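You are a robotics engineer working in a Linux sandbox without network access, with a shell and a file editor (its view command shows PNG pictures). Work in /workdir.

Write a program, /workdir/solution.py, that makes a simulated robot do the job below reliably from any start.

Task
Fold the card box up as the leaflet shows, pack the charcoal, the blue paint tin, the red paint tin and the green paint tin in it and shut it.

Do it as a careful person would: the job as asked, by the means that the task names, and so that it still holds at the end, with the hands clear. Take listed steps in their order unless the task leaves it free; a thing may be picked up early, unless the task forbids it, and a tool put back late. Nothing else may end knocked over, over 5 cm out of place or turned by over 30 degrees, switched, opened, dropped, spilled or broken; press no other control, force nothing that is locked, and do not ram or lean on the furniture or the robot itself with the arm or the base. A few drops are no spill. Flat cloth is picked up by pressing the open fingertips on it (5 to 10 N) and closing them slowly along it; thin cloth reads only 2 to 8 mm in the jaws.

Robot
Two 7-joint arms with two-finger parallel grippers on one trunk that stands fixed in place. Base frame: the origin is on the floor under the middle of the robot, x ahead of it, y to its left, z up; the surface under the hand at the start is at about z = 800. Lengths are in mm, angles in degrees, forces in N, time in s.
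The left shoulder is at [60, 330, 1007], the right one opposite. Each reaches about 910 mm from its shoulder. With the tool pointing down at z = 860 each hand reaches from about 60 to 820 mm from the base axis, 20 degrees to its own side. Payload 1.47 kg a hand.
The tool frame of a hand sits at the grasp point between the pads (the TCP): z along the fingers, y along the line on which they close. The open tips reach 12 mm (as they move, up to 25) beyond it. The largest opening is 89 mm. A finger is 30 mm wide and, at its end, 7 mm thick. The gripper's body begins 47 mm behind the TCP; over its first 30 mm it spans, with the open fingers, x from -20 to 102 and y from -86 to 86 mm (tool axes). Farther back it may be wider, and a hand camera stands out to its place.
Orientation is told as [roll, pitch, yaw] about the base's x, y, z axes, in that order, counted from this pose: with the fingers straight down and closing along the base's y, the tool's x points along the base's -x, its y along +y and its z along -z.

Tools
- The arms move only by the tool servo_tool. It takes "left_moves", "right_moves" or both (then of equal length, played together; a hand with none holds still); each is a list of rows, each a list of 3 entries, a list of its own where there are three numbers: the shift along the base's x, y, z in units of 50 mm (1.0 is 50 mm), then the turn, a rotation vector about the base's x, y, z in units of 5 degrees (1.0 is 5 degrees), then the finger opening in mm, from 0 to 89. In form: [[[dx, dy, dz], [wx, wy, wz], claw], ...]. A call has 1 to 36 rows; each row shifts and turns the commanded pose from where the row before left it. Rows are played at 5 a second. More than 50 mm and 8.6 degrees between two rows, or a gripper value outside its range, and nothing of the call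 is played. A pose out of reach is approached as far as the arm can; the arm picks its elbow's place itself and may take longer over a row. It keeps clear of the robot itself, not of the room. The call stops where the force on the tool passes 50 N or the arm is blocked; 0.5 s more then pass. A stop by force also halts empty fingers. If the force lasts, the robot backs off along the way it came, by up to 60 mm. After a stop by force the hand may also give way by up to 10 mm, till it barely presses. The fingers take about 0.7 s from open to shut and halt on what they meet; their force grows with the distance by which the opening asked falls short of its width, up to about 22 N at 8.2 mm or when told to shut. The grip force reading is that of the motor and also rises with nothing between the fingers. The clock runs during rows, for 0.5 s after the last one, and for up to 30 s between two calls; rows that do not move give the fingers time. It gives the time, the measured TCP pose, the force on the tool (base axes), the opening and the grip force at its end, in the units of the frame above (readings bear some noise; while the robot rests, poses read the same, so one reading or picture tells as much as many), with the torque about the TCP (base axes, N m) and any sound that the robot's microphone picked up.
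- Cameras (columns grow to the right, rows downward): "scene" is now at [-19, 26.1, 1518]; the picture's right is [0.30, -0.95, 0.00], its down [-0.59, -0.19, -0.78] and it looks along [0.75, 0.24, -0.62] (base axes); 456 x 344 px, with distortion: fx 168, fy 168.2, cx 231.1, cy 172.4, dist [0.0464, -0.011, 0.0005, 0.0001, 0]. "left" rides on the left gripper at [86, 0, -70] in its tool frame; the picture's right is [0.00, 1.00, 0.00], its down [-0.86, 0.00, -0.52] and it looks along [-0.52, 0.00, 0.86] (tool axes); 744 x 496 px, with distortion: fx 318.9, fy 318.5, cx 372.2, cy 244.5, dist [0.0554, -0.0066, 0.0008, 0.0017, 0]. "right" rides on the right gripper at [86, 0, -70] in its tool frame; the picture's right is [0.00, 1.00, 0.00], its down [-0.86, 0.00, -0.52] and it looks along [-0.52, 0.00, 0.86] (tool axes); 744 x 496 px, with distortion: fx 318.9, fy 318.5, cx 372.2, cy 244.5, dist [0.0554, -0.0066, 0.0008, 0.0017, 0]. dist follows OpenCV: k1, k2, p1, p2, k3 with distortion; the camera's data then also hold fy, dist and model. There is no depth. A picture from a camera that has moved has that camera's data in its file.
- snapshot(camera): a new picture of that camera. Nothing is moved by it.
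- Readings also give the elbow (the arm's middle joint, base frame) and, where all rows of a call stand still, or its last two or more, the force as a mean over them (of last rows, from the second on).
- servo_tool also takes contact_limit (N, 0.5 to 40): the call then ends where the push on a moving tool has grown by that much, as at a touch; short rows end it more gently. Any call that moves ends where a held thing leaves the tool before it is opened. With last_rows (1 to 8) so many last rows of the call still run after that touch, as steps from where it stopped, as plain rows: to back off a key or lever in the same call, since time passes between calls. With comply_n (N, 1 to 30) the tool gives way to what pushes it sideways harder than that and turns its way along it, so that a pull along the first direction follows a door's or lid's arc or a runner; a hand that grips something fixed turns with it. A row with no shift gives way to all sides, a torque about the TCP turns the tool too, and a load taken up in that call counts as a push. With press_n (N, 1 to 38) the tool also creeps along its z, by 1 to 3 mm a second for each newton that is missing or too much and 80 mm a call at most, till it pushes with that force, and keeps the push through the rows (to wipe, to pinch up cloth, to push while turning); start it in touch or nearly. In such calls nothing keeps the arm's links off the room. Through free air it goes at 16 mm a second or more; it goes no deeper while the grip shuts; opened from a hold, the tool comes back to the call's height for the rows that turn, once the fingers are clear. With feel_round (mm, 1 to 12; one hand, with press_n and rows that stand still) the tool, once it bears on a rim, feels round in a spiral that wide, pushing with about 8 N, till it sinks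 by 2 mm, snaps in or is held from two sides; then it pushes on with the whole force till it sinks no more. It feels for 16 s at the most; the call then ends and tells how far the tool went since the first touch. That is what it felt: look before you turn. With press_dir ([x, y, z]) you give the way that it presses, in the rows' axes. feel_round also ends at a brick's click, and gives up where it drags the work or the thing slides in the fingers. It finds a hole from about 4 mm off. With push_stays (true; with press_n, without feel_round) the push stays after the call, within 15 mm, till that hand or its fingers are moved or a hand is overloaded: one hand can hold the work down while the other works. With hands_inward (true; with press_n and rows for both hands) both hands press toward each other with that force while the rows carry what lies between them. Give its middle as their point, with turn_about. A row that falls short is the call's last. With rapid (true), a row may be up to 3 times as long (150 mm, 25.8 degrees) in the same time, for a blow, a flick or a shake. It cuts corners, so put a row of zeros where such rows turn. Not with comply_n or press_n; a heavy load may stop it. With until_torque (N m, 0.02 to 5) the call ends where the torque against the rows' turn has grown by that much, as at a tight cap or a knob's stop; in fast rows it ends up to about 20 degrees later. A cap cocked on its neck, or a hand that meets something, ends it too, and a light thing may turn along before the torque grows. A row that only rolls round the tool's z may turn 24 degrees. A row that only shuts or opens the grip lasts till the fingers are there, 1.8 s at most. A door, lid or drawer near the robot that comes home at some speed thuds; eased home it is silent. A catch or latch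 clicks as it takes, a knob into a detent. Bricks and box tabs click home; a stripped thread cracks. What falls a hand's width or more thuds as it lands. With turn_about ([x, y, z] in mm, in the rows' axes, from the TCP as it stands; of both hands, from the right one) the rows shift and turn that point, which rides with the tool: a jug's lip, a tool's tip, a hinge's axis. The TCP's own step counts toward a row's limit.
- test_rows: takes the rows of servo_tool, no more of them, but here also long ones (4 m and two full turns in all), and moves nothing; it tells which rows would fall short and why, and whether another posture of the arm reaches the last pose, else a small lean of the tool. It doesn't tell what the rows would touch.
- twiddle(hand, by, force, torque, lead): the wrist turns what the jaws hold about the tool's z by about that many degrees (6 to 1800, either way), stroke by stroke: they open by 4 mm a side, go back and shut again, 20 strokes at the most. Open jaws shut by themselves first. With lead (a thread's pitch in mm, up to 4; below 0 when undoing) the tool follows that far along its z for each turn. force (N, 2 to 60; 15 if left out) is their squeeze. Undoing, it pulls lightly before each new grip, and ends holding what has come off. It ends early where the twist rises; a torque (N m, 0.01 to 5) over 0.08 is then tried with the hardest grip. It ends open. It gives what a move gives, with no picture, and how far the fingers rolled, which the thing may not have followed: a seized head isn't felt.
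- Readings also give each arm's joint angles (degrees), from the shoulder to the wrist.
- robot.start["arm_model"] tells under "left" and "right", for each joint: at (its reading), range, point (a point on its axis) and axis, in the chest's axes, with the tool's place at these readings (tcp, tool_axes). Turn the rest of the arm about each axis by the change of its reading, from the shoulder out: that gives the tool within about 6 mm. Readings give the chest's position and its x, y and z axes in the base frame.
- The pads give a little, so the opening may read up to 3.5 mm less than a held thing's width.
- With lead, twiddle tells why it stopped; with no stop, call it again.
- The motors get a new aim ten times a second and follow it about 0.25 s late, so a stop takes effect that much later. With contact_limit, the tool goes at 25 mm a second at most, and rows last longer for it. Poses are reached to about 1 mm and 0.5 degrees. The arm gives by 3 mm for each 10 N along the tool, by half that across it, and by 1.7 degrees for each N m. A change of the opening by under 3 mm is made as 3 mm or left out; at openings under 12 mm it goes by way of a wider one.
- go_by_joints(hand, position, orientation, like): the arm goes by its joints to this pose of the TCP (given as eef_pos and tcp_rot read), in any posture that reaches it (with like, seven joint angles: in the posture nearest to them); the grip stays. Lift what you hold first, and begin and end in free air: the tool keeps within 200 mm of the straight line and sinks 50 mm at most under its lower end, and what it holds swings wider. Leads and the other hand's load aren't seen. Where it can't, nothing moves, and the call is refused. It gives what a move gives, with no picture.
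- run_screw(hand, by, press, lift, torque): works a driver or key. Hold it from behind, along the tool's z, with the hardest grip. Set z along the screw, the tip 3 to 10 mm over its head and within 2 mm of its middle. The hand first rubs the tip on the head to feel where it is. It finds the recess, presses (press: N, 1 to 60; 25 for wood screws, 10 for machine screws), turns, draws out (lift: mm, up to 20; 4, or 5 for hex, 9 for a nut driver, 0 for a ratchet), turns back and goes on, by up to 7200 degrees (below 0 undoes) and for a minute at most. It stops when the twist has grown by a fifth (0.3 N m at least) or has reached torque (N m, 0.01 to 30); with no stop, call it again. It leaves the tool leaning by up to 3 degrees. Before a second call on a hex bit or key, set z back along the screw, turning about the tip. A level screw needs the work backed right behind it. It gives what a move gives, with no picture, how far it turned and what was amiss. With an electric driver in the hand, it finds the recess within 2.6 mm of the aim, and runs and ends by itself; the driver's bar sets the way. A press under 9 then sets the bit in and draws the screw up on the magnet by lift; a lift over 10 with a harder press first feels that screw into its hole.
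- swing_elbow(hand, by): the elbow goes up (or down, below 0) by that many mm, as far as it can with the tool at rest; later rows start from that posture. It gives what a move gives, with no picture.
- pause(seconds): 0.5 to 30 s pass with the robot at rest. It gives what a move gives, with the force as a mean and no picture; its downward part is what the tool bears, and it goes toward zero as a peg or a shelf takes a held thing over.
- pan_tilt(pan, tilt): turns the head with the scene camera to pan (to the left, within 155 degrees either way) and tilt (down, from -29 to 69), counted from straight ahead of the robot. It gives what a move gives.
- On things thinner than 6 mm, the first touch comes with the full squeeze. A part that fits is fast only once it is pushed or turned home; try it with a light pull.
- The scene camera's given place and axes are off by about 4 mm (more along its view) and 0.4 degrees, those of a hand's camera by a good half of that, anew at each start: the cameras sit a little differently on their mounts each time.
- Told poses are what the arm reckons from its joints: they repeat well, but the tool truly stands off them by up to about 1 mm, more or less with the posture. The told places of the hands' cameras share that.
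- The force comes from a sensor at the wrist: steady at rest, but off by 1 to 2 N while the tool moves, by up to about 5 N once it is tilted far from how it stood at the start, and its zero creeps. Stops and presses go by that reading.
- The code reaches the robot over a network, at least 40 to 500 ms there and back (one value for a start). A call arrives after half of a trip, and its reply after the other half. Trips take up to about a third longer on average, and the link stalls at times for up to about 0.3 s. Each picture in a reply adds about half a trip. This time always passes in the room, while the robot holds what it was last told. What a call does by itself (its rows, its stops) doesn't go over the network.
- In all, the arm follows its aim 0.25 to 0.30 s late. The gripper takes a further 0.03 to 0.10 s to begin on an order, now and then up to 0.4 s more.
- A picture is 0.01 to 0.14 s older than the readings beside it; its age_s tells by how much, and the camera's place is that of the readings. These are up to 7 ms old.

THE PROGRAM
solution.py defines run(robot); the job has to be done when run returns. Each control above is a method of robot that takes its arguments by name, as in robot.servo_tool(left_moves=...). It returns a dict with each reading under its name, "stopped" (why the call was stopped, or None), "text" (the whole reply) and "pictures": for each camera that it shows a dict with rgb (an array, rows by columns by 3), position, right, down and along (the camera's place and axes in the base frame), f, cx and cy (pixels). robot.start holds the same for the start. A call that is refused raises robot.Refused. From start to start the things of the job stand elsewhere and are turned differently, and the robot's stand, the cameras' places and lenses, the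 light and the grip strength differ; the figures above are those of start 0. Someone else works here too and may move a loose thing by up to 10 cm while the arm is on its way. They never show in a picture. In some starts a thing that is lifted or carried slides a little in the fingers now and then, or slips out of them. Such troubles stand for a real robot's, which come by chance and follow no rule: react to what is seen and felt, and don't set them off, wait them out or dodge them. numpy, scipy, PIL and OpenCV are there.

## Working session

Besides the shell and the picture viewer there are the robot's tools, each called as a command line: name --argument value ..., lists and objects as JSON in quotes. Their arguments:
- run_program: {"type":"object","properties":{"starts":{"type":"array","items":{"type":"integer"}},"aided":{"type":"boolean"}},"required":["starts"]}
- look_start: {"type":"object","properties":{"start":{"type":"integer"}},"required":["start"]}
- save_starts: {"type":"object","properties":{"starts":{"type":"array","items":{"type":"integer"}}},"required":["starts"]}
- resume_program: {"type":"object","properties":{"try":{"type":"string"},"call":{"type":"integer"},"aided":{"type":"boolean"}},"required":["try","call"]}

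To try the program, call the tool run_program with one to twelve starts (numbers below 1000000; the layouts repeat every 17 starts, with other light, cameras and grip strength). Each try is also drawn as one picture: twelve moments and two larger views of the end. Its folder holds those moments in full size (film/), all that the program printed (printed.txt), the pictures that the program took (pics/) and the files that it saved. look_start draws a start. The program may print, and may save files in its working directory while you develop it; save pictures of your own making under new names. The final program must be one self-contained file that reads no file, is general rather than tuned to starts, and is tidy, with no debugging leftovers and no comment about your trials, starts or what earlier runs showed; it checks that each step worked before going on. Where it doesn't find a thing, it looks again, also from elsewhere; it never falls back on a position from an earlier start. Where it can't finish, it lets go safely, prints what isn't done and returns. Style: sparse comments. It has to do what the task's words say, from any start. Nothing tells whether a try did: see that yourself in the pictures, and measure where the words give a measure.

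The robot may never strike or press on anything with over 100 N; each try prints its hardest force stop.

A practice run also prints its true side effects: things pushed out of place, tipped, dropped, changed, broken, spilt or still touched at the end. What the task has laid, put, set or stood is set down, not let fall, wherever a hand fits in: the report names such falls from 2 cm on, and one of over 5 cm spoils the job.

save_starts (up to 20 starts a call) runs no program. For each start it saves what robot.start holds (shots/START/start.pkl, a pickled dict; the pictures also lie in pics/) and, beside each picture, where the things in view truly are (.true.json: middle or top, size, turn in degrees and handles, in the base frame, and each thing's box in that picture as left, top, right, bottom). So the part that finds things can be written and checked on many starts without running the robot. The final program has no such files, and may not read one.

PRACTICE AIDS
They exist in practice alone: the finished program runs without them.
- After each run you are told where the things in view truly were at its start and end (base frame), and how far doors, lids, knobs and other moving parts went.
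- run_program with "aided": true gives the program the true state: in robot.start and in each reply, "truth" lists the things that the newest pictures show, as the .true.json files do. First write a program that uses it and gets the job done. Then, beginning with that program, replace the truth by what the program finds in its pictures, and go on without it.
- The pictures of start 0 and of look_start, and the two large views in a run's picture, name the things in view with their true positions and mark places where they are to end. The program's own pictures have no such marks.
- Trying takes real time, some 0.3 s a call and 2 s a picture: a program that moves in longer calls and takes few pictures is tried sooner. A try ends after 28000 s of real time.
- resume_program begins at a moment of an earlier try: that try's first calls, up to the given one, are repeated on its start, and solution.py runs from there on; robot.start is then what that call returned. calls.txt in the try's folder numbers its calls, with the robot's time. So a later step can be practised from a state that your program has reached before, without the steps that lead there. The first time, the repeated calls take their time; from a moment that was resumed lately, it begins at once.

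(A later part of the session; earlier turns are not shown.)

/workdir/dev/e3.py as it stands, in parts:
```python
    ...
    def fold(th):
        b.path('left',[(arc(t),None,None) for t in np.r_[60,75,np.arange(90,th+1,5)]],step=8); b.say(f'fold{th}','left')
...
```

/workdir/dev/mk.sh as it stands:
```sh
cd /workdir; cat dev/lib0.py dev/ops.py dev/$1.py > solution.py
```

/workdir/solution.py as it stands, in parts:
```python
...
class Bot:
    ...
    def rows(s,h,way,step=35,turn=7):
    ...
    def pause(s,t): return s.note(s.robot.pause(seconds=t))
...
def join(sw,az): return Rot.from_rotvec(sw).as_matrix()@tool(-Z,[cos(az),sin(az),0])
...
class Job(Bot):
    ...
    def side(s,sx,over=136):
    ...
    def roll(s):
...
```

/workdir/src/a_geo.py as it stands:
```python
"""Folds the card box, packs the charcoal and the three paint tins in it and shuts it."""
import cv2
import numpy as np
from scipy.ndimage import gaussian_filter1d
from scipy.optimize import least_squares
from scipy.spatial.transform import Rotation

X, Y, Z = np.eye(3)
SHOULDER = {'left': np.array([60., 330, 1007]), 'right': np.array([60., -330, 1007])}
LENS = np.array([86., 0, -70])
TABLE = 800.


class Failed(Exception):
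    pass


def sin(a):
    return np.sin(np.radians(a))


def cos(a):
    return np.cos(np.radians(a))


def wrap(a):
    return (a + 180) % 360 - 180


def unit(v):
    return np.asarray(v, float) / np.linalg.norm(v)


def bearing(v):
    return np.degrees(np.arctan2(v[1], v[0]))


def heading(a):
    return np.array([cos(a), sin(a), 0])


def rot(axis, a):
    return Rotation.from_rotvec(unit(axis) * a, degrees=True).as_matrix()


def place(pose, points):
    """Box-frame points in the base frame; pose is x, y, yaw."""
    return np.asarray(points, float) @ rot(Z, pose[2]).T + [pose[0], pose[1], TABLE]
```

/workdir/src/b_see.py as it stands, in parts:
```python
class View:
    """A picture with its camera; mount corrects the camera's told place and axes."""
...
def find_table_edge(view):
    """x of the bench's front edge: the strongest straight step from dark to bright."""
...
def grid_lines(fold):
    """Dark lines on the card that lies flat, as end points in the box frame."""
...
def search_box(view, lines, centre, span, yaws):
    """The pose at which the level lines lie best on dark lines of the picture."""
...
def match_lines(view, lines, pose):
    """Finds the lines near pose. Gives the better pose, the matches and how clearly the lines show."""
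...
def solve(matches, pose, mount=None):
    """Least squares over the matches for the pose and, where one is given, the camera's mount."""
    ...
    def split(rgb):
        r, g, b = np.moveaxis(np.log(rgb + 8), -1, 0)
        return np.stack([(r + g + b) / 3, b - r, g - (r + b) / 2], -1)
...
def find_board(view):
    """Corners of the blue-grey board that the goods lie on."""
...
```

```bash
cd /workdir; sed -i 's/(blue > 0.5) \& (blue < 1.0) \& (light > -0.9) \& (light < 0))/(blue > 0.32) \& (blue < 0.9) \& (light > -0.8) \& (light < 0.06))/' src/b_see.py
cat > src/c_arms.py <<'EOF'
class Blocked(Failed):
    pass


def tip(opening):
    """How far the fingertips reach beyond the TCP."""
    return np.sqrt(55 ** 2 - (opening / 2 - 9) ** 2) - 31


def tool(camera, lean=0, toward=Y):
    """Tool axes: fingers down, or leant to point partly along toward, with the camera on the given side."""
    z = toward * sin(lean) - Z * cos(lean)
    x = unit(camera - z * (camera @ z))
    return np.column_stack([x, np.cross(z, x), z])


def stretch(hand, p, R):
    """Shoulder to wrist, which the arm spans up to 649 mm."""
    w = p - R[:, 2] * 269 - SHOULDER[hand]
    a = w @ R[:, 2]
    return np.hypot(a, np.sqrt(w @ w - a * a) - 76)


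def within_reach(hand, point, R, offset, axis=None):
    """TCP pose that puts the tool's point offset at point, leant about it as far as the reach asks."""
    out = np.cross(point - SHOULDER[hand], Z)
    axis = out if axis is None else axis * np.sign(axis @ out)
    for lean in range(50):
        Q = rot(axis, lean) @ R
        if stretch(hand, point - Q @ offset, Q) < 634:
            break
    return point - Q @ offset, Q


def swing_and_spin(R):
    n = np.cross(-Z, R[:, 2])
    swing = n / max(np.linalg.norm(n), 1e-9) * np.arctan2(np.linalg.norm(n), -R[2, 2])
    return swing, bearing(Rotation.from_rotvec(-swing).apply(R[:, 0]))


class Arms:
    """Moves by waypoints (TCP, axes, opening); None keeps what was."""

    def __init__(self, robot):
        self.robot, self.state, self.sounds = robot, dict(robot.start), ''
        self.aim = {h: self.measured(h) for h in SHOULDER}
        self.opening = {h: float(np.clip(self.width(h), 0, 89)) for h in SHOULDER}
        self.holding = dict.fromkeys(SHOULDER)

    def note(self, reply):
        self.state.update(reply)
        self.sounds += ' '.join(line for line in reply['text'].splitlines() if 'heard' in line)
        return reply

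    def measured(self, hand):
        R = Rotation.from_euler('xyz', self.state[hand + '_tcp_rot'], degrees=True).as_matrix()
        return np.array(self.state[hand + '_eef_pos'], float), R * [-1, 1, -1]

    def force(self, hand):
        return np.array(self.state[hand + '_ft_force'], float)

    def width(self, hand):
        return self.state[hand + '_grip_width']

    def wait(self, seconds):
        self.note(self.robot.pause(seconds=seconds))

    def path(self, hand, way, step=35, turn=7, **options):
        """Plays the waypoints. True where the call ended at a touch or a slip."""
        (p0, R0), g0, rows = self.aim[hand], self.opening[hand], []
        for p, R, g in way:
            p, R, g = p0 if p is None else p, R0 if R is None else R, g0 if g is None else g
            w = Rotation.from_matrix(R @ R0.T).as_rotvec(degrees=True)
            n = int(np.ceil(max(1, np.linalg.norm(p - p0) / step, np.linalg.norm(w) / turn)))
            for k in range(1, n + 1):
                rows.append([((p - p0) / n / 50).tolist(), (w / n / 5).tolist(), float(np.clip(g0 + (g - g0) * k / n, 0, 89))])
            p0, R0, g0 = p, R, g
        self.aim[hand], self.opening[hand] = (p0, R0), g0
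        for k in range(0, len(rows), 36):
            reply = self.note(self.robot.servo_tool(**{hand + '_moves': rows[k:k + 36]}, **options))
            stop = reply['stopped'] or ''
            if stop or 'press_n' in options or 'out of reach' in reply['text']:
                self.aim[hand] = self.measured(hand)
            if stop:
                if 'as was asked' in stop or 'left the tool' in stop:
                    return True
                self.holding = {h: spot and 'loose' for h, spot in self.holding.items()}
                raise Blocked(f'the {hand} hand was stopped: {stop}')
        return False

    def shift(self, hand, by, **options):
        return self.path(hand, [(self.aim[hand][0] + by, None, None)], **options)

    def grip(self, hand, opening, rows=3):
        self.path(hand, [(None, None, opening)] * rows)

    def fly(self, hand, goal, above=0):
        """Goes through free air, first up to the height above; the wrist turns the way that its joint allows."""
        p, R, g = goal
        for _ in range(3):
            (p0, R0), way = self.aim[hand], []
            if p0[2] + R0[2, 2] * 20 < TABLE + above - 10:
                p0, R0 = within_reach(hand, np.r_[(p0 + R0[:, 2] * 20)[:2], TABLE + above], R0, Z * 20)
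                way = [(p0, R0, None)]
            (s0, a0), (s1, a1) = swing_and_spin(R0), swing_and_spin(R)
            b0, b1 = bearing(p0 - SHOULDER[hand]), bearing(p - SHOULDER[hand])
            wrist = self.state[hand + '_joint angles'][6] * (1 if hand == 'left' else -1)
            spin = wrap(a1 - b1) - wrist - wrap(a0 - b0 - wrist) + wrap(b1 - b0)
            n = int(np.ceil(max(1, np.linalg.norm(p - p0) / 45, np.hypot(spin, np.degrees(np.linalg.norm(s1 - s0))) / 7.5)))
            for k in np.arange(1, n + 1) / n:
                way.append((p0 + (p - p0) * k, Rotation.from_rotvec(s0 + (s1 - s0) * k).as_matrix() @ tool(heading(a0 + spin * k)), g))
            self.path(hand, way, step=46, turn=8.5)
            at, axes = self.measured(hand)
            if np.linalg.norm(at - p) < 2.5 and Rotation.from_matrix(axes @ R.T).magnitude() < 0.014:
                return
            self.aim[hand], above = (at, axes), 0
        if np.linalg.norm(at - p) > 8:
            raise Blocked(f'the {hand} hand does not reach {np.round(p)}')

    def settle_posture(self, hand):
        """Elbow up and the camera facing away from the shoulder, so that the wrist has room both ways."""
        e = 1 if hand == 'left' else -1
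        try:
            self.note(self.robot.go_by_joints(hand=hand, position=[400, e * 330, 1090], orientation=[0, 0, 180],
                                              like=[0, -20, 0, 115, 0, 88, 0]))
        except self.robot.Refused:
            pass
        self.aim[hand] = self.measured(hand)


EOF
cat > src/d_job.py <<'EOF'
EARS = {'ear' + a + b: (int(a + '1'), int(b + '1')) for a in '+-' for b in '+-'}
HINGES = ['side+', 'side-', *EARS, 'front', 'top', 'inner', 'back', 'lid', 'wing+', 'wing-', 'flap']
OUTLINE = np.array([[e * x, y, 0] for e in (1, -1) for x, y in
                    ((0, -191), (45, -191), (92, -191), (143, -136), (143, 0), (143, 136), (128, 262), (70, 327), (0, 327))], float)


class Job(Arms):
    """Box frame: origin under the middle of the floor panel, y toward the lid, z up."""

    def __init__(self, robot):
        super().__init__(robot)
        self.pose = self.edge = self.board = None
        self.fold = dict.fromkeys(HINGES, 0.)
        self.mount = {h: np.zeros(6) for h in SHOULDER}

    def at(self, hand, point, R, g=0, off=0, square=False):
        """Waypoint with the fingertips' middle, or the place off along the closing line, at a box-frame point."""
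        R = rot(Z, self.pose[2]) @ R
        p, Q = within_reach(hand, place(self.pose, point), R, np.array([0, off, tip(g)]), R[:, 1] if square else None)
        dip = (np.abs(Q[2, :2]) - np.abs(R[2, :2])) @ [15, g / 2 + 7]
        return p + Z * max(dip, 0), Q, g

    def local(self, point):
        return (point - place(self.pose, [0, 0, 0])) @ rot(Z, self.pose[2])

    def snap(self, camera):
        picture = self.note(self.robot.snapshot(camera=camera))['pictures'][camera]
        return View(picture, self.mount.get(camera, np.zeros(6)))

    def view(self, hand, target, azimuth=None, distance=310, g=None, above=130):
        """A picture with the base-frame target in the part that the fingers leave free."""
        if azimuth is None:
            azimuth = swing_and_spin(self.aim[hand][1])[1]
        sight = LENS + np.array([-sin(16), 0, cos(16)]) * distance
        self.fly(hand, (*within_reach(hand, np.array(target, float), tool(heading(azimuth)), sight), g), above)
        return self.snap(hand)

    def park(self, hand):
        self.let_go(hand)
        y = max(330, self.pose[1] + 330) if hand == 'left' else min(-250, self.pose[1] - 420)
        self.fly(hand, (np.array([380, y, 1060]), tool(X), None), 160)

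    def survey(self):
        for hand in SHOULDER:
            self.settle_posture(hand)
        for x, y in ((520, 230), (600, 120), (480, 380)):
            view = self.view('left', [x, y, TABLE], 0, 420, 89)
            self.pose = search_box(view, grid_lines(self.fold), np.array([x + 30., y]), 260, np.arange(-70, 290, 2))
            if self.pose is not None and match_lines(view, grid_lines(self.fold), self.pose)[2] > 0.48:
                break
        else:
            raise Failed('the flat box was not found')
        self.calibrate('left', (0, -80, 80))
        for back in (130, 200, 60):
            self.edge = find_table_edge(self.view('left', [self.pose[0] - back, self.pose[1], TABLE], 0, 380))
            if self.edge is not None and 60 < self.pose[0] - self.edge < 330:
                break
        else:
            raise Failed("the bench's edge was not found")
        self.park('left')
        for x, y in ((0, -380), (60, -480), (-40, -280)):
            self.board = find_board(self.view('right', [self.pose[0] + x, self.pose[1] + y, TABLE], 0, 400, 89))
            if self.board is not None:
                break
        else:
            raise Failed('the board with the goods was not found')
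        self.park('right')

    def calibrate(self, hand, turns, target=(0, 40, 0)):
        """Looks at the box from several sides, which tells how the camera sits on its mount."""
        matches, target = [], place(self.pose, target)
        for turn in turns:
            view = self.view(hand, target, bearing(target - SHOULDER[hand]) + turn, g=89)
            self.pose, found, clear = match_lines(view, grid_lines(self.fold), self.pose)
            matches += [found] * int(clear > 0.45)
        if len(matches) > 1:
            result = solve(matches, self.pose, self.mount[hand])
            self.pose, self.mount[hand] = result[:3], result[3:]

    def look(self, hand, target=(0, 20, 0), azimuth=None, **options):
        self.read(self.view(hand, place(self.pose, target), azimuth, **options))

    def read(self, view):
        pose, found, clear = match_lines(view, grid_lines(self.fold), self.pose)
        self.pose = solve([found], pose)

    def clear_of_board(self, x, yaw, outline):
        """The least y of the box at which the box-frame outline points keep off the board."""
        rim = np.concatenate([np.linspace(a, b, 30) for a, b in zip(self.board, np.roll(self.board, 1, 0))])
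        points = place([x, 0, yaw], outline)
        near = np.abs(rim[:, None, 0] - points[None, :, 0]) < 30
        return np.max((rim[:, None, 1] - points[None, :, 1])[near], initial=-1000)

    def flat_station(self, x):
        room = np.r_[OUTLINE - Y * 15, [[0, -232, 0], [-170, -145, 0], [170, -145, 0]]]
        return np.array([x, max(170, self.clear_of_board(x, 0, room)), 0])

    def slide(self, goal):
        """Two fingertips of the left hand draw the flat card over the bench, clear of the board and the back."""
        hand, start = 'left', self.pose.copy()
        start[2] = (start[2] + 70) % 360 - 70
        turn = np.clip(goal[2] - start[2], -125, 125)
        spot = np.array([0, 105, 3.]) if abs(turn) > 3 else np.array([0, 20, 3.])
        deepest = max(self.edge + 335, place(start, OUTLINE)[:, 0].max() if abs(turn) < 70 else 0)
        poses = [start]
        for k in np.linspace(0, 1, 2 + int(abs(turn) / 6)):
            x, y, yaw = start + np.r_[goal[:2] - start[:2], turn] * k
            x = min(x, deepest - place([0, 0, yaw], OUTLINE)[:, 0].max())
            poses.append([x, max(y, self.clear_of_board(x, yaw, OUTLINE) + 12), yaw])
        away = bearing(place(start, spot) - SHOULDER[hand])
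        camera = min((Y, -Y), key=lambda c: abs(wrap(bearing(c) + start[2] + turn / 2 - away)))
        R = tool(camera)
        self.fly(hand, self.at(hand, spot + Z * 100, R, 89), 130)
        self.path(hand, [self.at(hand, spot + Z * 8, R, 89)], step=25)
        self.shift(hand, -Z * 16, contact_limit=3, step=2)
        depth, way = self.aim[hand][0][2] - self.at(hand, spot, R, 89)[0][2] - 3, []
        for self.pose in map(np.array, poses):
            way.append(self.at(hand, spot + Z * depth, R, 89))
        self.path(hand, way, step=10, turn=4)
        self.look(hand, (0, 50, 0))

    def hold(self, hand, x, y, camera=X, lean=35):
        """Pins the card to the bench with the shut fingertips; the push stays while the other hand works."""
        if self.holding[hand] == (x, y):
            return
        self.let_go(hand)
        toward = Y if hand == 'right' else -Y
        R = tool(camera, lean, toward)
        self.fly(hand, self.at(hand, np.array([x, y, 130]) - toward * 20, R), 150)
        self.path(hand, [self.at(hand, [x, y, 40], R), self.at(hand, [x, y, 9], R)], step=25)
        self.holding[hand] = (x, y)
        self.path(hand, [(None, None, None)] * 8, press_n=32, press_dir=[0, 0, -1], push_stays=True, comply_n=2)

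    def let_go(self, hand):
        spot, self.holding[hand] = self.holding[hand], None
        if spot:
            if self.width(hand) > 2:
                self.grip(hand, min(89, self.width(hand) + 16), 2)
            p, R = self.measured(hand)
            p, Q = within_reach(hand, p + R[:, 2] * 20 + Z * 130, R, Z * 20)
            self.path(hand, [(self.aim[hand][0] + Z * 45, None, None), (p, Q, None)], step=25)
            self.aim[hand] = self.measured(hand)

    def crack(self, hand, hinge, out, length, R, push, top=62):
        """Presses the fingertips against a flat panel's free edge and carries it up. Gives how far out the edge lay."""
        out_base = rot(Z, self.pose[2]) @ out
        beside = lambda z: self.at(hand, hinge + out * (length + 14) + Z * z, R)
        self.fly(hand, beside(110), 130)
        self.path(hand, [beside(30), beside(6)], step=25)
        rest = self.force(hand)
        self.shift(hand, -Z * 12, contact_limit=2, step=1.5)
        p = self.aim[hand][0] - Z * 1.2
        self.path(hand, [(p, None, None), (p - out_base * 9, None, None)], step=3)
        for _ in range(7):
            felt = self.force(hand) - rest
            missing = push - felt @ out_base + 0.3 * max(felt[2], 0)
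            if missing < 1.5:
                break
            self.shift(hand, -out_base * np.clip(missing / 1.5, 1, 5) + Z * min(0, felt[2] - 1) * 0.1, step=2)
        p, axes = self.measured(hand)
        error = (self.local(p + axes[:, 2] * tip(0)) - hinge) @ out - 7 - length
        preload = (p - self.aim[hand][0]) @ out_base
        if missing < 5 and abs(error) < 14:
            way = []
            for t in np.arange(4, top + 1, 4):
                r = length - np.interp(t, [0, 15, top], [preload, max(preload, 7), 5])
                way.append(self.at(hand, hinge + out * (error + r * cos(t) + 1.5 * sin(t) + 7) + Z * (1.5 + r * sin(t) - 1.5 * cos(t)), R))
            self.path(hand, way)
            self.wait(3)
        self.shift(hand, out_base * 45 + Z * 3, step=12)
        return error

    def overfold(self, hand, hinge, out, length, R, top):
        """Sweeps a half-raised panel far past upright and dwells, as the crease springs back."""
        r, k = length - 9, length / 51
        point = lambda d, z: self.at(hand, hinge + out * (d + 7) + Z * z, R)
        arc = lambda t, r=r: point(r * cos(t) + 1.5 * sin(t), 1.5 + r * sin(t) - 1.5 * cos(t))
        if self.measured(hand)[0][2] > TABLE + 80:
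            self.fly(hand, point(length + 15, 110), 130)
        self.path(hand, [point(length + 15, 30), point(length + 11, 5), point(length + 1, 5)], step=15)
        rest = self.force(hand)
        sweep = [point(45.5 * k, 11 * k), point(33.5 * k, 22 * k), point(18.5 * k, 32 * k)]
        self.path(hand, sweep + [arc(t, np.interp(t, [90, 130], [r - 3, r])) for t in np.arange(90, min(top, 139), 6)], step=6)
        for t in np.r_[144:top:6, top]:
            self.path(hand, [arc(t)])
            if (self.force(hand) - rest)[2] > 22:
                break
        self.wait(7)
        self.path(hand, [arc(a) for a in np.arange(t - 15, 89, -15)] + [point(length - 5, r), point(length - 5, 110)], step=20)

    def fold_panel(self, name, hinge, out, length, camera, top):
        hand, R, hinge = 'left', tool(camera), np.array(hinge, float)
        if self.fold[name] < 15:
            hinge += out * np.clip(self.crack(hand, hinge, out, length, R, 14), -4, 4)
        self.overfold(hand, hinge, out, length, R, top)
        self.fold[name] = 90
        self.look(hand, (0, hinge[1] * 0.8, 0))

    def fold_ear(self, hand, name, top=146):
        """One finger backs the side wall while the other swings the ear in."""
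        ex, ey = EARS[name]
        R = tool(Y * ey)
        off = -ex * np.sign(R[0, 1]) / 2

        def swing(t, z=14, out=0):
            inner = np.interp(t, [90, 130], [95, 91.5]) - 38 * sin(t) + np.interp(t, [70, 100], [8, 0]) + out
            g = np.interp(t, [0, 90, 130], [150, 113, 93]) + out - inner
            y = 93 + 38 * cos(t) + np.interp(t, [0, 90], [-8, 1.5])
            return self.at(hand, [ex * inner, ey * y, z], R, g, off * g)
        beside = lambda z: self.at(hand, [ex * 146, ey * 103, z], R)
        self.fly(hand, beside(110), 130)
        self.path(hand, [beside(40), beside(14)], step=25)
        self.path(hand, [swing(0, 14, 12)] + [swing(t) for t in np.r_[0:top:10, top]], step=9)
        self.wait(8)
        self.path(hand, [swing(t) for t in np.arange(140, 59, -10)] + [swing(60, 110)], step=20)
        self.fold[name] = 88
        self.look(hand, (ex * 30, ey * 40, 0))

    def take_end(self, hand, hinge_y, length, push):
        """Raises the end panel of the blank and pinches it upright, as a handle."""
        e, R = np.sign(hinge_y), tool(X)
        error = np.clip(self.crack(hand, Y * hinge_y, Y * e, length, R, push, 68), -6, 6)
        self.pose[:2] += heading(self.pose[2] + 90)[:2] * e * error
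        pad = lambda d, z, g: self.at(hand, [0, hinge_y + e * d, z], R, g, -e * g / 2, True)
        k = length / 51
        self.path(hand, [pad(length + 10, 70, 75), pad(length + 6, 40, 75), pad(length + 2, 7, 72)], step=15)
        self.path(hand, [pad(45 * k, 7, 66), pad(33 * k, 17 * k, 58), pad(21 * k, 24 * k, 48), pad(9, 24 * k, 30),
                         pad(2.5, 22 * k, 10), pad(0, 22 * k, 0)] + [(None, None, 0)] * 3, step=5)
        return self.width(hand) > 1.2

    def raise_front(self):
        hand, R = 'right', tool(X)
        pad = lambda y, z, g: self.at(hand, [0, y, z], R, g, g / 2, True)
        if self.take_end(hand, -138.8, 51, 11):
            self.path(hand, [pad(-81.5 - 56.5 * cos(a), 22 + 51 * sin(a), 0) for a in np.arange(5, 81, 5)])
            self.wait(3)
            self.path(hand, [pad(-115, 72, 40), pad(-135, 72, 70), pad(-140, 125, 70)], step=15)
            self.fold.update(front=40, inner=40)
        else:
            self.shift(hand, Z * 110)
        self.look(hand, (0, -30, 0))

    def roll_front(self):
        """Stands the front wall up, rolls the inner wall over the ears and presses its tabs into the slots."""
        hand, R = 'right', tool(X)
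        jaws = lambda inner, outer, z: self.at(hand, [0, (inner + outer) / 2, z], R, inner - outer, 0, True)

        def rolled(a, t, r):
            u = lambda b: np.array([-cos(b), sin(b)])
            b = a + t
            y, z = [-81.5, 1.5] + 51 * u(a) + 6.3 * u(a + np.interp(t, [0, 110, 180], [0, 15, 90])) + r * u(b) - 1.5 * u(b + 90)
            y -= np.interp(b, [170, 190], [7, 0])
            return jaws(y, min(y, np.interp(b, [215, 235], [-94, -83])) if a >= 90 else y, z)
        self.fly(hand, jaws(-178, -178, 130), 140)
        self.path(hand, [jaws(-175, -175, 60)], step=25)
        self.path(hand, [rolled(a, 30, 32) for a in np.arange(35, 91, 5)], step=10)
        self.path(hand, [rolled(90, t, np.interp(t, [30, 60], [32, 36])) for t in np.arange(35, 131, 5)])
        squeeze = ((-42, -92, 22), (-48, -88, 13), (-54, -84, 9), (-58, -83, 8), (-62, -83, 8), (-66, -83, 9), (-70, -83, 11), (-73, -83, 12))
        self.sounds = ''
        self.path(hand, [jaws(*row) for row in squeeze for _ in (0, 1)], step=5)
        self.grip(hand, 0, 4)
        self.grip(hand, 50, 2)
        self.path(hand, [jaws(-53, -103, 90), jaws(-74, -74, 90), jaws(-74, -74, 62)], step=20)
        for z in (56, 52, 49, 46, 43):
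            self.path(hand, [jaws(-74, -74, z)], step=2)
            if self.sounds.count('click') >= 2 and z < 50:
                break
        self.fold.update(front=90, top=81, inner=98)
        self.look(hand, (0, 20, 0))

    def pinch_front(self):
        hand, R = 'right', tool(X)
        if self.holding[hand] == 'front':
            return
        self.let_go(hand)
        self.fly(hand, self.at(hand, [0, -78, 110], R, 30, 0, True), 130)
        self.path(hand, [self.at(hand, [0, -78, 33], R, 30, 0, True)], step=25)
        self.holding[hand] = 'front'
        self.path(hand, [self.at(hand, [0, -78, 33], R, 0, 0, True)] * 4)
        if not 6 < self.width(hand) < 14:
            raise Blocked('the front wall is not between the fingers')

    def draw_tray(self, x):
        """Draws the box by its front wall as near to the right arm as the board lets it."""
        room = [[dx, -125, 0] for dx in (-95, -50, 0, 50, 95)]
        way = []
        self.pinch_front()
        for dx in np.linspace(self.pose[0], x, 4):
            self.pose = np.array([dx, max(50, self.clear_of_board(dx, 0, room), self.pose[1] - 60), 0])
            way.append(self.at('right', [0, -78, 33], tool(X), 0, 0, True))
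        self.path('right', way, step=12)

    def raise_back(self):
        """Stands the back wall and the lid up by the flap, then lays them back, so that the wings can be folded on the bench."""
        hand, R = 'left', tool(X)
        pad = lambda y, z, g: self.at(hand, [0, y, z], R, g, -g / 2, True)
        if self.take_end(hand, 285.5, 41, 14):
            arc = [pad(81.5 + 203 * cos(a), 17.7 + 203 * sin(a), 0) for a in np.arange(0, 89, 4)]
            self.path(hand, arc)
            self.path(hand, arc[::-1])
            self.wait(5)
            self.path(hand, [pad(305, 18, 40), pad(330, 20, 70)], step=15)
            self.fold['flap'] = 50
        self.shift(hand, Z * 100)
        self.look(hand, (0, 150, 0))

    def build(self):
        station = self.flat_station(self.edge + 167)
        for _ in range(5):
            if np.all(np.abs([*(self.pose - station)[:2], wrap(self.pose[2])]) < [6, 12, 4]):
                break
            self.slide(station)
        self.hold('right', 0, -40)
        self.look('left', azimuth=90)
        self.fold_panel('side-', (-91.5, 15, 0), -X, 51, Y, 162)
        self.let_go('right')
        self.park('right')
        self.slide(self.flat_station(np.clip(440, self.edge + 105, self.edge + 140)))
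        self.hold('right', 0, -40)
        self.look('left', azimuth=90)
        self.fold_panel('side+', (91.5, 15, 0), X, 51, Y, 162)
        self.fold_ear('left', 'ear-+')
        self.fold_ear('left', 'ear++')
        self.park('left')
        self.hold('right', -50, -112, Y)
        self.look('left', (40, 30, 0), -60)
        self.fold_ear('left', 'ear+-')
        self.park('right')
        self.hold('left', 0, 55)
        self.calibrate('right', (70, 0, -90), (0, -70, 0))
        self.fold_ear('right', 'ear--')
        self.raise_front()
        self.roll_front()
        self.park('left')
        self.draw_tray(self.edge + 155)
        self.look('left', (0, 190, 0), 0)
        self.raise_back()
        self.park('left')
        self.hold('right', 0, 175, X, 45)
        self.look('left', (0, 240, 0), 90)
        self.fold_panel('wing-', (-87, 232, 0), -X, 41, Y, 155)
        self.fold_panel('wing+', (87, 232, 0), X, 41, Y, 155)
        self.fold_panel('flap', (0, 285.5, 0), Y, 41, X, 140)
        self.park('left')
        self.let_go('right')
        self.look('right', (0, 0, 0), 0)


EOF
cat > dev/aid.py <<'EOF'
import pickle, sys, traceback
np.set_printoptions(precision=1, suppress=True, linewidth=200)
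NAMES={'left side':'side-','right side':'side+','left front ear':'ear--','right front ear':'ear+-','left back ear':'ear-+','right back ear':'ear++','front wall':'front','wall top':'top','inner wall':'inner','back wall':'back','lid':'lid','left lid wing':'wing-','right lid wing':'wing+','lid flap':'flap'}
class Dev(Job):
    USE_TRUTH=True
    def __init__(s,robot):
        s.th={}; s.now={}; s.true={}; s.log=[]; s.n=0; s.last={}
        super().__init__(robot); s.note(robot.start); s.n=0
    def note(s,r):
        super().note(r); s.n+=1
        if 'truth' in r:
            s.now={t['name']:t for t in r['truth']}; s.th.update(s.now)
            for n,t in s.now.items():
                if n[9:] in NAMES: s.true[NAMES[n[9:]]]=t['now']
        if r.get('stopped') and 'as was asked' not in r['stopped']: print('   STOPPED:',str(r['stopped'])[:100])
        for l in r['text'].split('\n'):
            if 'reach' in l or 'heard' in l or 'clear of' in l: print('   !!',s.n,l[:160])
        return r
    def tp(s):
        t=s.th.get('card box'); return None if t is None else np.array([*t['centre'][:2],t['yaw']],float)
    def say(s,tag):
        ch={k:round(v) for k,v in s.true.items() if abs(v-s.last.get(k,0))>1.5}; s.last.update({k:s.true[k] for k in ch})
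        e='' if s.pose is None or s.tp() is None else np.r_[(s.pose-s.tp())[:2],wrap(s.pose[2]-s.tp()[2])]
        print(f"{s.n:3d} {s.state['time_s']:4.0f}s",tag,s.tp(),'err',e,' '.join(f'{k}={v}' for k,v in ch.items()))
    def snap(s,c):
        v=super().snap(c)
        s.log.append(dict(n=s.n,cam=c,pic={k:x for k,x in v.data.items() if k!='rgb'},mount=v.mount.copy(),true=dict(s.true),now=s.now,th=dict(s.th),pose=None if s.pose is None else s.pose.copy(),fold=dict(s.fold),state={k:x for k,x in s.state.items() if k not in('pictures','truth','arm_model')}))
        return v
    def read(s,view):
        if not s.USE_TRUTH: return super().read(view)
        if 'card box' in s.now: s.pose=s.tp()
        s.fold.update(s.true)
    def resume(s,edge):
        s.edge=edge; s.pose=s.tp(); s.fold.update(s.true); t=s.th.get('goods board')
        if t: s.board=place([*t['centre'][:2],t['yaw']],[[75,140,0],[-75,140,0],[-75,-140,0],[75,-140,0]])[:,:2]
def traced(name):
    f=getattr(Job,name)
    def g(s,*a,**k):
        r=f(s,*a,**k); s.say(name+' '+' '.join(str(x) for x in a[:2] if isinstance(x,(str,int)))+(f' -> {r:.1f}' if isinstance(r,float) else '')); return r
    setattr(Dev,name,g)
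for n in TRACE: traced(n)
def run(robot):
    s=Dev(robot)
    try: main(s)
    except Exception: traceback.print_exc(file=sys.stdout); s.say('end')
    pickle.dump(s.log,open('log.pkl','wb'))
EOF
cat > dev/m.py <<'EOF'
TRACE='survey calibrate slide hold crack fold_panel fold_ear raise_front roll_front draw_tray raise_back take_end'.split()
def main(s):
    s.survey(); print(s.edge,s.board.ravel(),s.mount['left']*[1,1,1,10,10,10])
    s.build(); print(s.mount['right']*[1,1,1,10,10,10])
EOF
echo 'cd /workdir; cat src/a_geo.py src/b_see.py src/c_arms.py src/d_job.py dev/${1:-m}.py dev/aid.py > solution.py' > dev/mk.sh; sh dev/mk.sh; python3 -c "import solution; print([solution.tip(g) for g in (0,48,89)])"
```

```text
[np.float64(23.258639865002145), np.float64(21.91502622129181), np.float64(11.008927622589937)]
```

run_program --starts '[13]' --aided true

```text
start 13: the program ran to its end; ended at 568 s after 262 calls; force stops 0; side effects: none; picture: runs/049_start13/film.png
truly, at the start (base frame, mm): card box middle [584.0, 289.0, 801.0], turned 13.0 degrees; charcoal middle [689.0, 17.0, 819.0], turned 164.0 degrees; card box inside top [584.0, 291.0, 803.0], turned 13.0 degrees; blue paint tin middle [656.0, -183.0, 819.0], turned 151.0 degrees; red paint tin middle [610.0, -102.0, 819.0], turned 166.0 degrees; green paint tin middle [697.0, -66.0, 819.0], turned -179.0 degrees; goods board middle [656.0, -77.0, 804.0], turned 161.0 degrees; card box left front ear middle [496.0, 157.0, 801.0], turned to -0.0 degrees (shut 90.0, open 0.0); card box left side middle [470.0, 262.0, 801.0], turned to 0.0 degrees (shut 90.0, open 0.0); card box left back ear middle [446.0, 365.0, 801.0], turned to 0.0 degrees (shut 90.0, open 0.0); card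 box inner wall middle [623.0, 129.0, 801.0], turned to -0.0 degrees (shut 90.0, open 0.0); card box front wall middle [609.0, 185.0, 801.0], turned to -0.0 degrees (shut 90.0, open 0.0); card box wall top middle [616.0, 156.0, 801.0], turned to -0.0 degrees (shut 90.0, open 0.0); rinsing jar middle [770.0, -320.0, 850.0], turned 90.0 degrees; tube tray middle [510.0, -500.0, 815.0], turned 90.0 degrees
truly, at the end (base frame, mm): card box middle [573.0, 201.0, 802.0], turned -3.0 degrees; charcoal middle [689.0, 17.0, 819.0], turned 164.0 degrees; card box inside top [573.0, 203.0, 803.0], turned -3.0 degrees; blue paint tin middle [656.0, -183.0, 819.0], turned 151.0 degrees; red paint tin middle [610.0, -102.0, 819.0], turned 166.0 degrees; green paint tin middle [697.0, -66.0, 819.0], turned -179.0 degrees; card box wall top middle [569.0, 123.0, 853.0], turned to 80.6 degrees (shut 90.0, open 0.0); card box inner wall middle [569.0, 126.0, 829.0], turned to 98.5 degrees (shut 90.0, open 0.0); card box front wall middle [569.0, 119.0, 827.0], turned to 89.5 degrees (shut 90.0, open 0.0); card box left side middle [481.0, 205.0, 827.0], turned to 90.2 degrees (shut 90.0, open 0.0); card box left back ear middle [513.0, 284.0, 827.0], turned to 86.2 degrees (shut 90.0, open 0.0); card box right side middle [664.0, 197.0, 827.0], turned to 89.7 degrees (shut 90.0, open 0.0); card box right back ear middle [639.0, 278.0, 827.0], turned to 85.8 degrees (shut 90.0, open 0.0); card box back wall middle [578.0, 308.0, 802.0], turned to -0.0 degrees (shut 90.0, open 0.0); card box left lid wing middle [493.0, 418.0, 821.0], turned to 80.5 degrees (shut 90.0, open 0.0); card box lid flap middle [586.0, 490.0, 822.0], turned to 80.3 degrees (shut 90.0, open 0.0)
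truly, parts that move: card box left front ear turns from 90 (shut) to 0 (open) degrees: -0 at the start, -66.2 to 155.2 on the way, 89.6 at the end; card box left side turns from 90 (shut) to 0 (open) degrees: 0 at the start, 0 to 157.1 on the way, 90.2 at the end; card box left back ear turns from 90 (shut) to 0 (open) degrees: 0 at the start, -66.1 to 146.2 on the way, 86.2 at the end; card box inner wall turns from 90 (shut) to 0 (open) degrees: -0 at the start, -0.7 to 109.8 on the way, 98.5 at the end; card box front wall turns from 90 (shut) to 0 (open) degrees: -0 at the start, -0.1 to 90.5 on the way, 89.5 at the end; card box wall top turns from 90 (shut) to 0 (open) degrees: -0 at the start, -0 to 97.5 on the way, 80.6 at the end; card box left lid wing turns from 90 (shut) to 0 (open) degrees: 0 at the start, 0 to 136.6 on the way, 80.5 at the end; card box back wall turns from 90 (shut) to 0 (open) degrees: -0 at the start, -0 to 0.9 on the way, -0 at the end
 54s slide  [597. 287.   9.] err [0. 0. 0.] 
 34   65s slide  [598. 288.   8.] err [0. 0. 0.] 
 40   72s slide  [599. 288.   7.] err [0. 0. 0.] 
 46   80s slide  [600. 288.   6.] err [0. 0. 0.] 
 49   89s hold right 0 [602. 290.   6.] err [-2. -2.  0.] 
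 61  109s crack left -> -4.7 [606. 290.   5.] err [-4.  0.  1.] side-=27
 71  132s fold_panel side- [607. 290.   5.] err [0. 0. 0.] ear--=-36 side-=93 ear-+=-36
 79  146s slide  [565. 283.   6.] err [0. 0. 0.] 
 82  154s hold right 0 [567. 286.   6.] err [-2. -3.  0.] 
 92  173s crack left -> -2.3 [566. 286.   6.] err [1. 0. 0.] side+=29
102  195s fold_panel side+ [566. 286.   6.] err [0. 0. 0.] side+=73 ear+-=-15 ear++=-15
109  217s fold_ear left ear-+ [566. 286.   6.] err [0. 0. 0.] side-=90 ear-+=86
116  240s fold_ear left ear++ [567. 286.   6.] err [0. 0. 0.] side+=87 ear++=86
121  254s hold right -50 [564. 283.   6.] err [3. 3. 0.] 
131  284s fold_ear left ear+- [560. 285.   8.] err [0. 0. 0.] ear+-=86
136  298s hold left 0 [558. 280.   7.] err [2. 5. 1.] 
142  308s calibrate right [558. 280.   7.] err [-3.  -1.  -0.5] 
149  330s fold_ear right ear-- [559. 280.   7.] err [0. 0. 0.] ear--=92 side-=87
158  350s crack right -> -3.3 [559. 282.   8.] err [ 0. -2. -1.] inner=5 top=20
160  356s take_end right [559. 282.   8.] err [-0.4  1.3 -1. ] inner=19 front=5 top=64
165  367s raise_front  [559. 282.   7.] err [0. 0. 0.] inner=5 front=41 top=30
   !! 175 heard: click, click
178  394s roll_front  [559. 281.   7.] err [0. 0. 0.] ear--=90 side-=90 inner=99 front=90 top=80 side+=90 ear+-=90
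184  408s draw_tray  [576. 204.   0.] err [ 1. -1.  0.] 
198  433s crack left -> -8.5 [577. 203.   0.] err [-1.  1.  0.] flap=16
200  439s take_end left [581. 192.   1.] err [-5.  6. -1.] flap=49
   STOPPED: stopped in row 3 (left hand): the held thing left the tool; the commanded pose is now the measured o
203  442s raise_back  [577. 203.   0.] err [0. 0. 0.] flap=32
   !! 209 right hand out of reach, approached as far as the arm can: row 4 (row 4: the arm is stretched; short by 0.0 mm and 0.0 degrees)
209  454s hold right 0 [579. 205.   0.] err [-2. -2.  0.] 
223  478s crack left -> -10.7 [580. 200.  -3.] err [-1.  5.  3.] wing-=21
232  499s fold_panel wing- [578. 200.  -4.] err [0. 0. 0.] wing-=80
241  516s crack left -> -1.3 [577. 201.  -3.] err [ 1. -1. -1.] wing+=25
250  537s fold_panel wing+ [577. 201.  -3.] err [0. 0. 0.] wing+=88
258  561s fold_panel flap [577. 201.  -3.] err [0. 0. 0.] flap=80
[0. 0. 0. 0. 0. 0.]
```

```bash
cd /workdir; head -8 runs/049_start13/printed.txt; ls runs/049_start13/pics | grep png | tr '\n' ' '
```

```text
 10   22s calibrate left [584. 289.  13.] err [ 1.3 -0.6  0.3] 
 16   34s survey  [584. 289.  13.] err [ 1.3 -0.6  0.3] 
422.0 [ 538.9 -185.8  680.2 -234.2  770.6   29.6  629.4   78. ] [ 1.6 -0.9  2.3  1.2 -1.4 -1.2]
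 22   46s slide  [594. 289.  10.] err [0. 0. 0.] 
 28   54s slide  [597. 287.   9.] err [0. 0. 0.] 
 34   65s slide  [598. 288.   8.] err [0. 0. 0.] 
 40   72s slide  [599. 288.   7.] err [0. 0. 0.] 
 46   80s slide  [600. 288.   6.] err [0. 0. 0.] 
000_left.png 000_right.png 000_scene.png 005_left.png 008_left.png 010_left.png 013_left.png 015_left.png 019_right.png 029_left.png 036_left.png 044_left.png 051_left.png 058_left.png 065_left.png 090_left.png 100_left.png 106_left.png 128_left.png 136_left.png 145_left.png 154_left.png 163_left.png 171_right.png 173_right.png 175_right.png 183_right.png 201_right.png 215_right.png 224_left.png 242_left.png 251_left.png 273_left.png 293_left.png 302_left.png 306_right.png 
```

View /workdir/runs/049_start13/film.png

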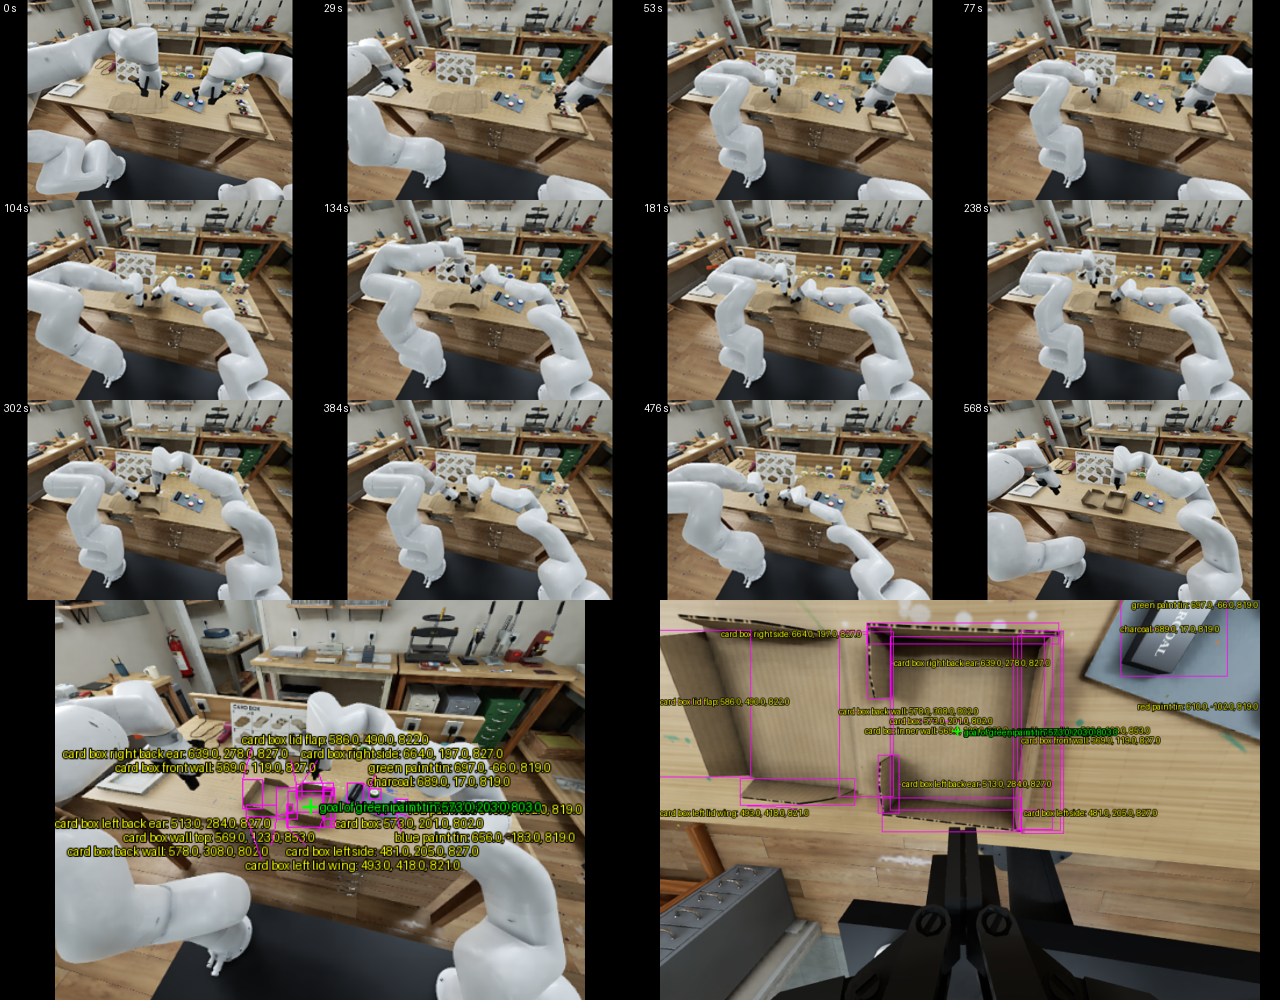

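```bash
cd /workdir && ls && wc -l src/*.py dev/*.py && cat dev/mk.sh
```

```text
dev
pics
runs
shots
solution.py
src
start0
   50 src/a_geo.py
  178 src/b_see.py
  130 src/c_arms.py
  348 src/d_job.py
   46 dev/aid.py
    1 dev/armc.py
   24 dev/e1.py
   32 dev/e2.py
   26 dev/e3.py
   13 dev/e4.py
    9 dev/e5.py
   12 dev/e6.py
   16 dev/geo.py
   33 dev/kin.py
   24 dev/lay.py
   10 dev/lay2.py
   70 dev/lib0.py
    4 dev/m.py
  125 dev/ops.py
   19 dev/v1.py
   15 dev/v2.py
 1185 total
cd /workdir; cat src/a_geo.py src/b_see.py src/c_arms.py src/d_job.py dev/${1:-m}.py dev/aid.py > solution.py
```

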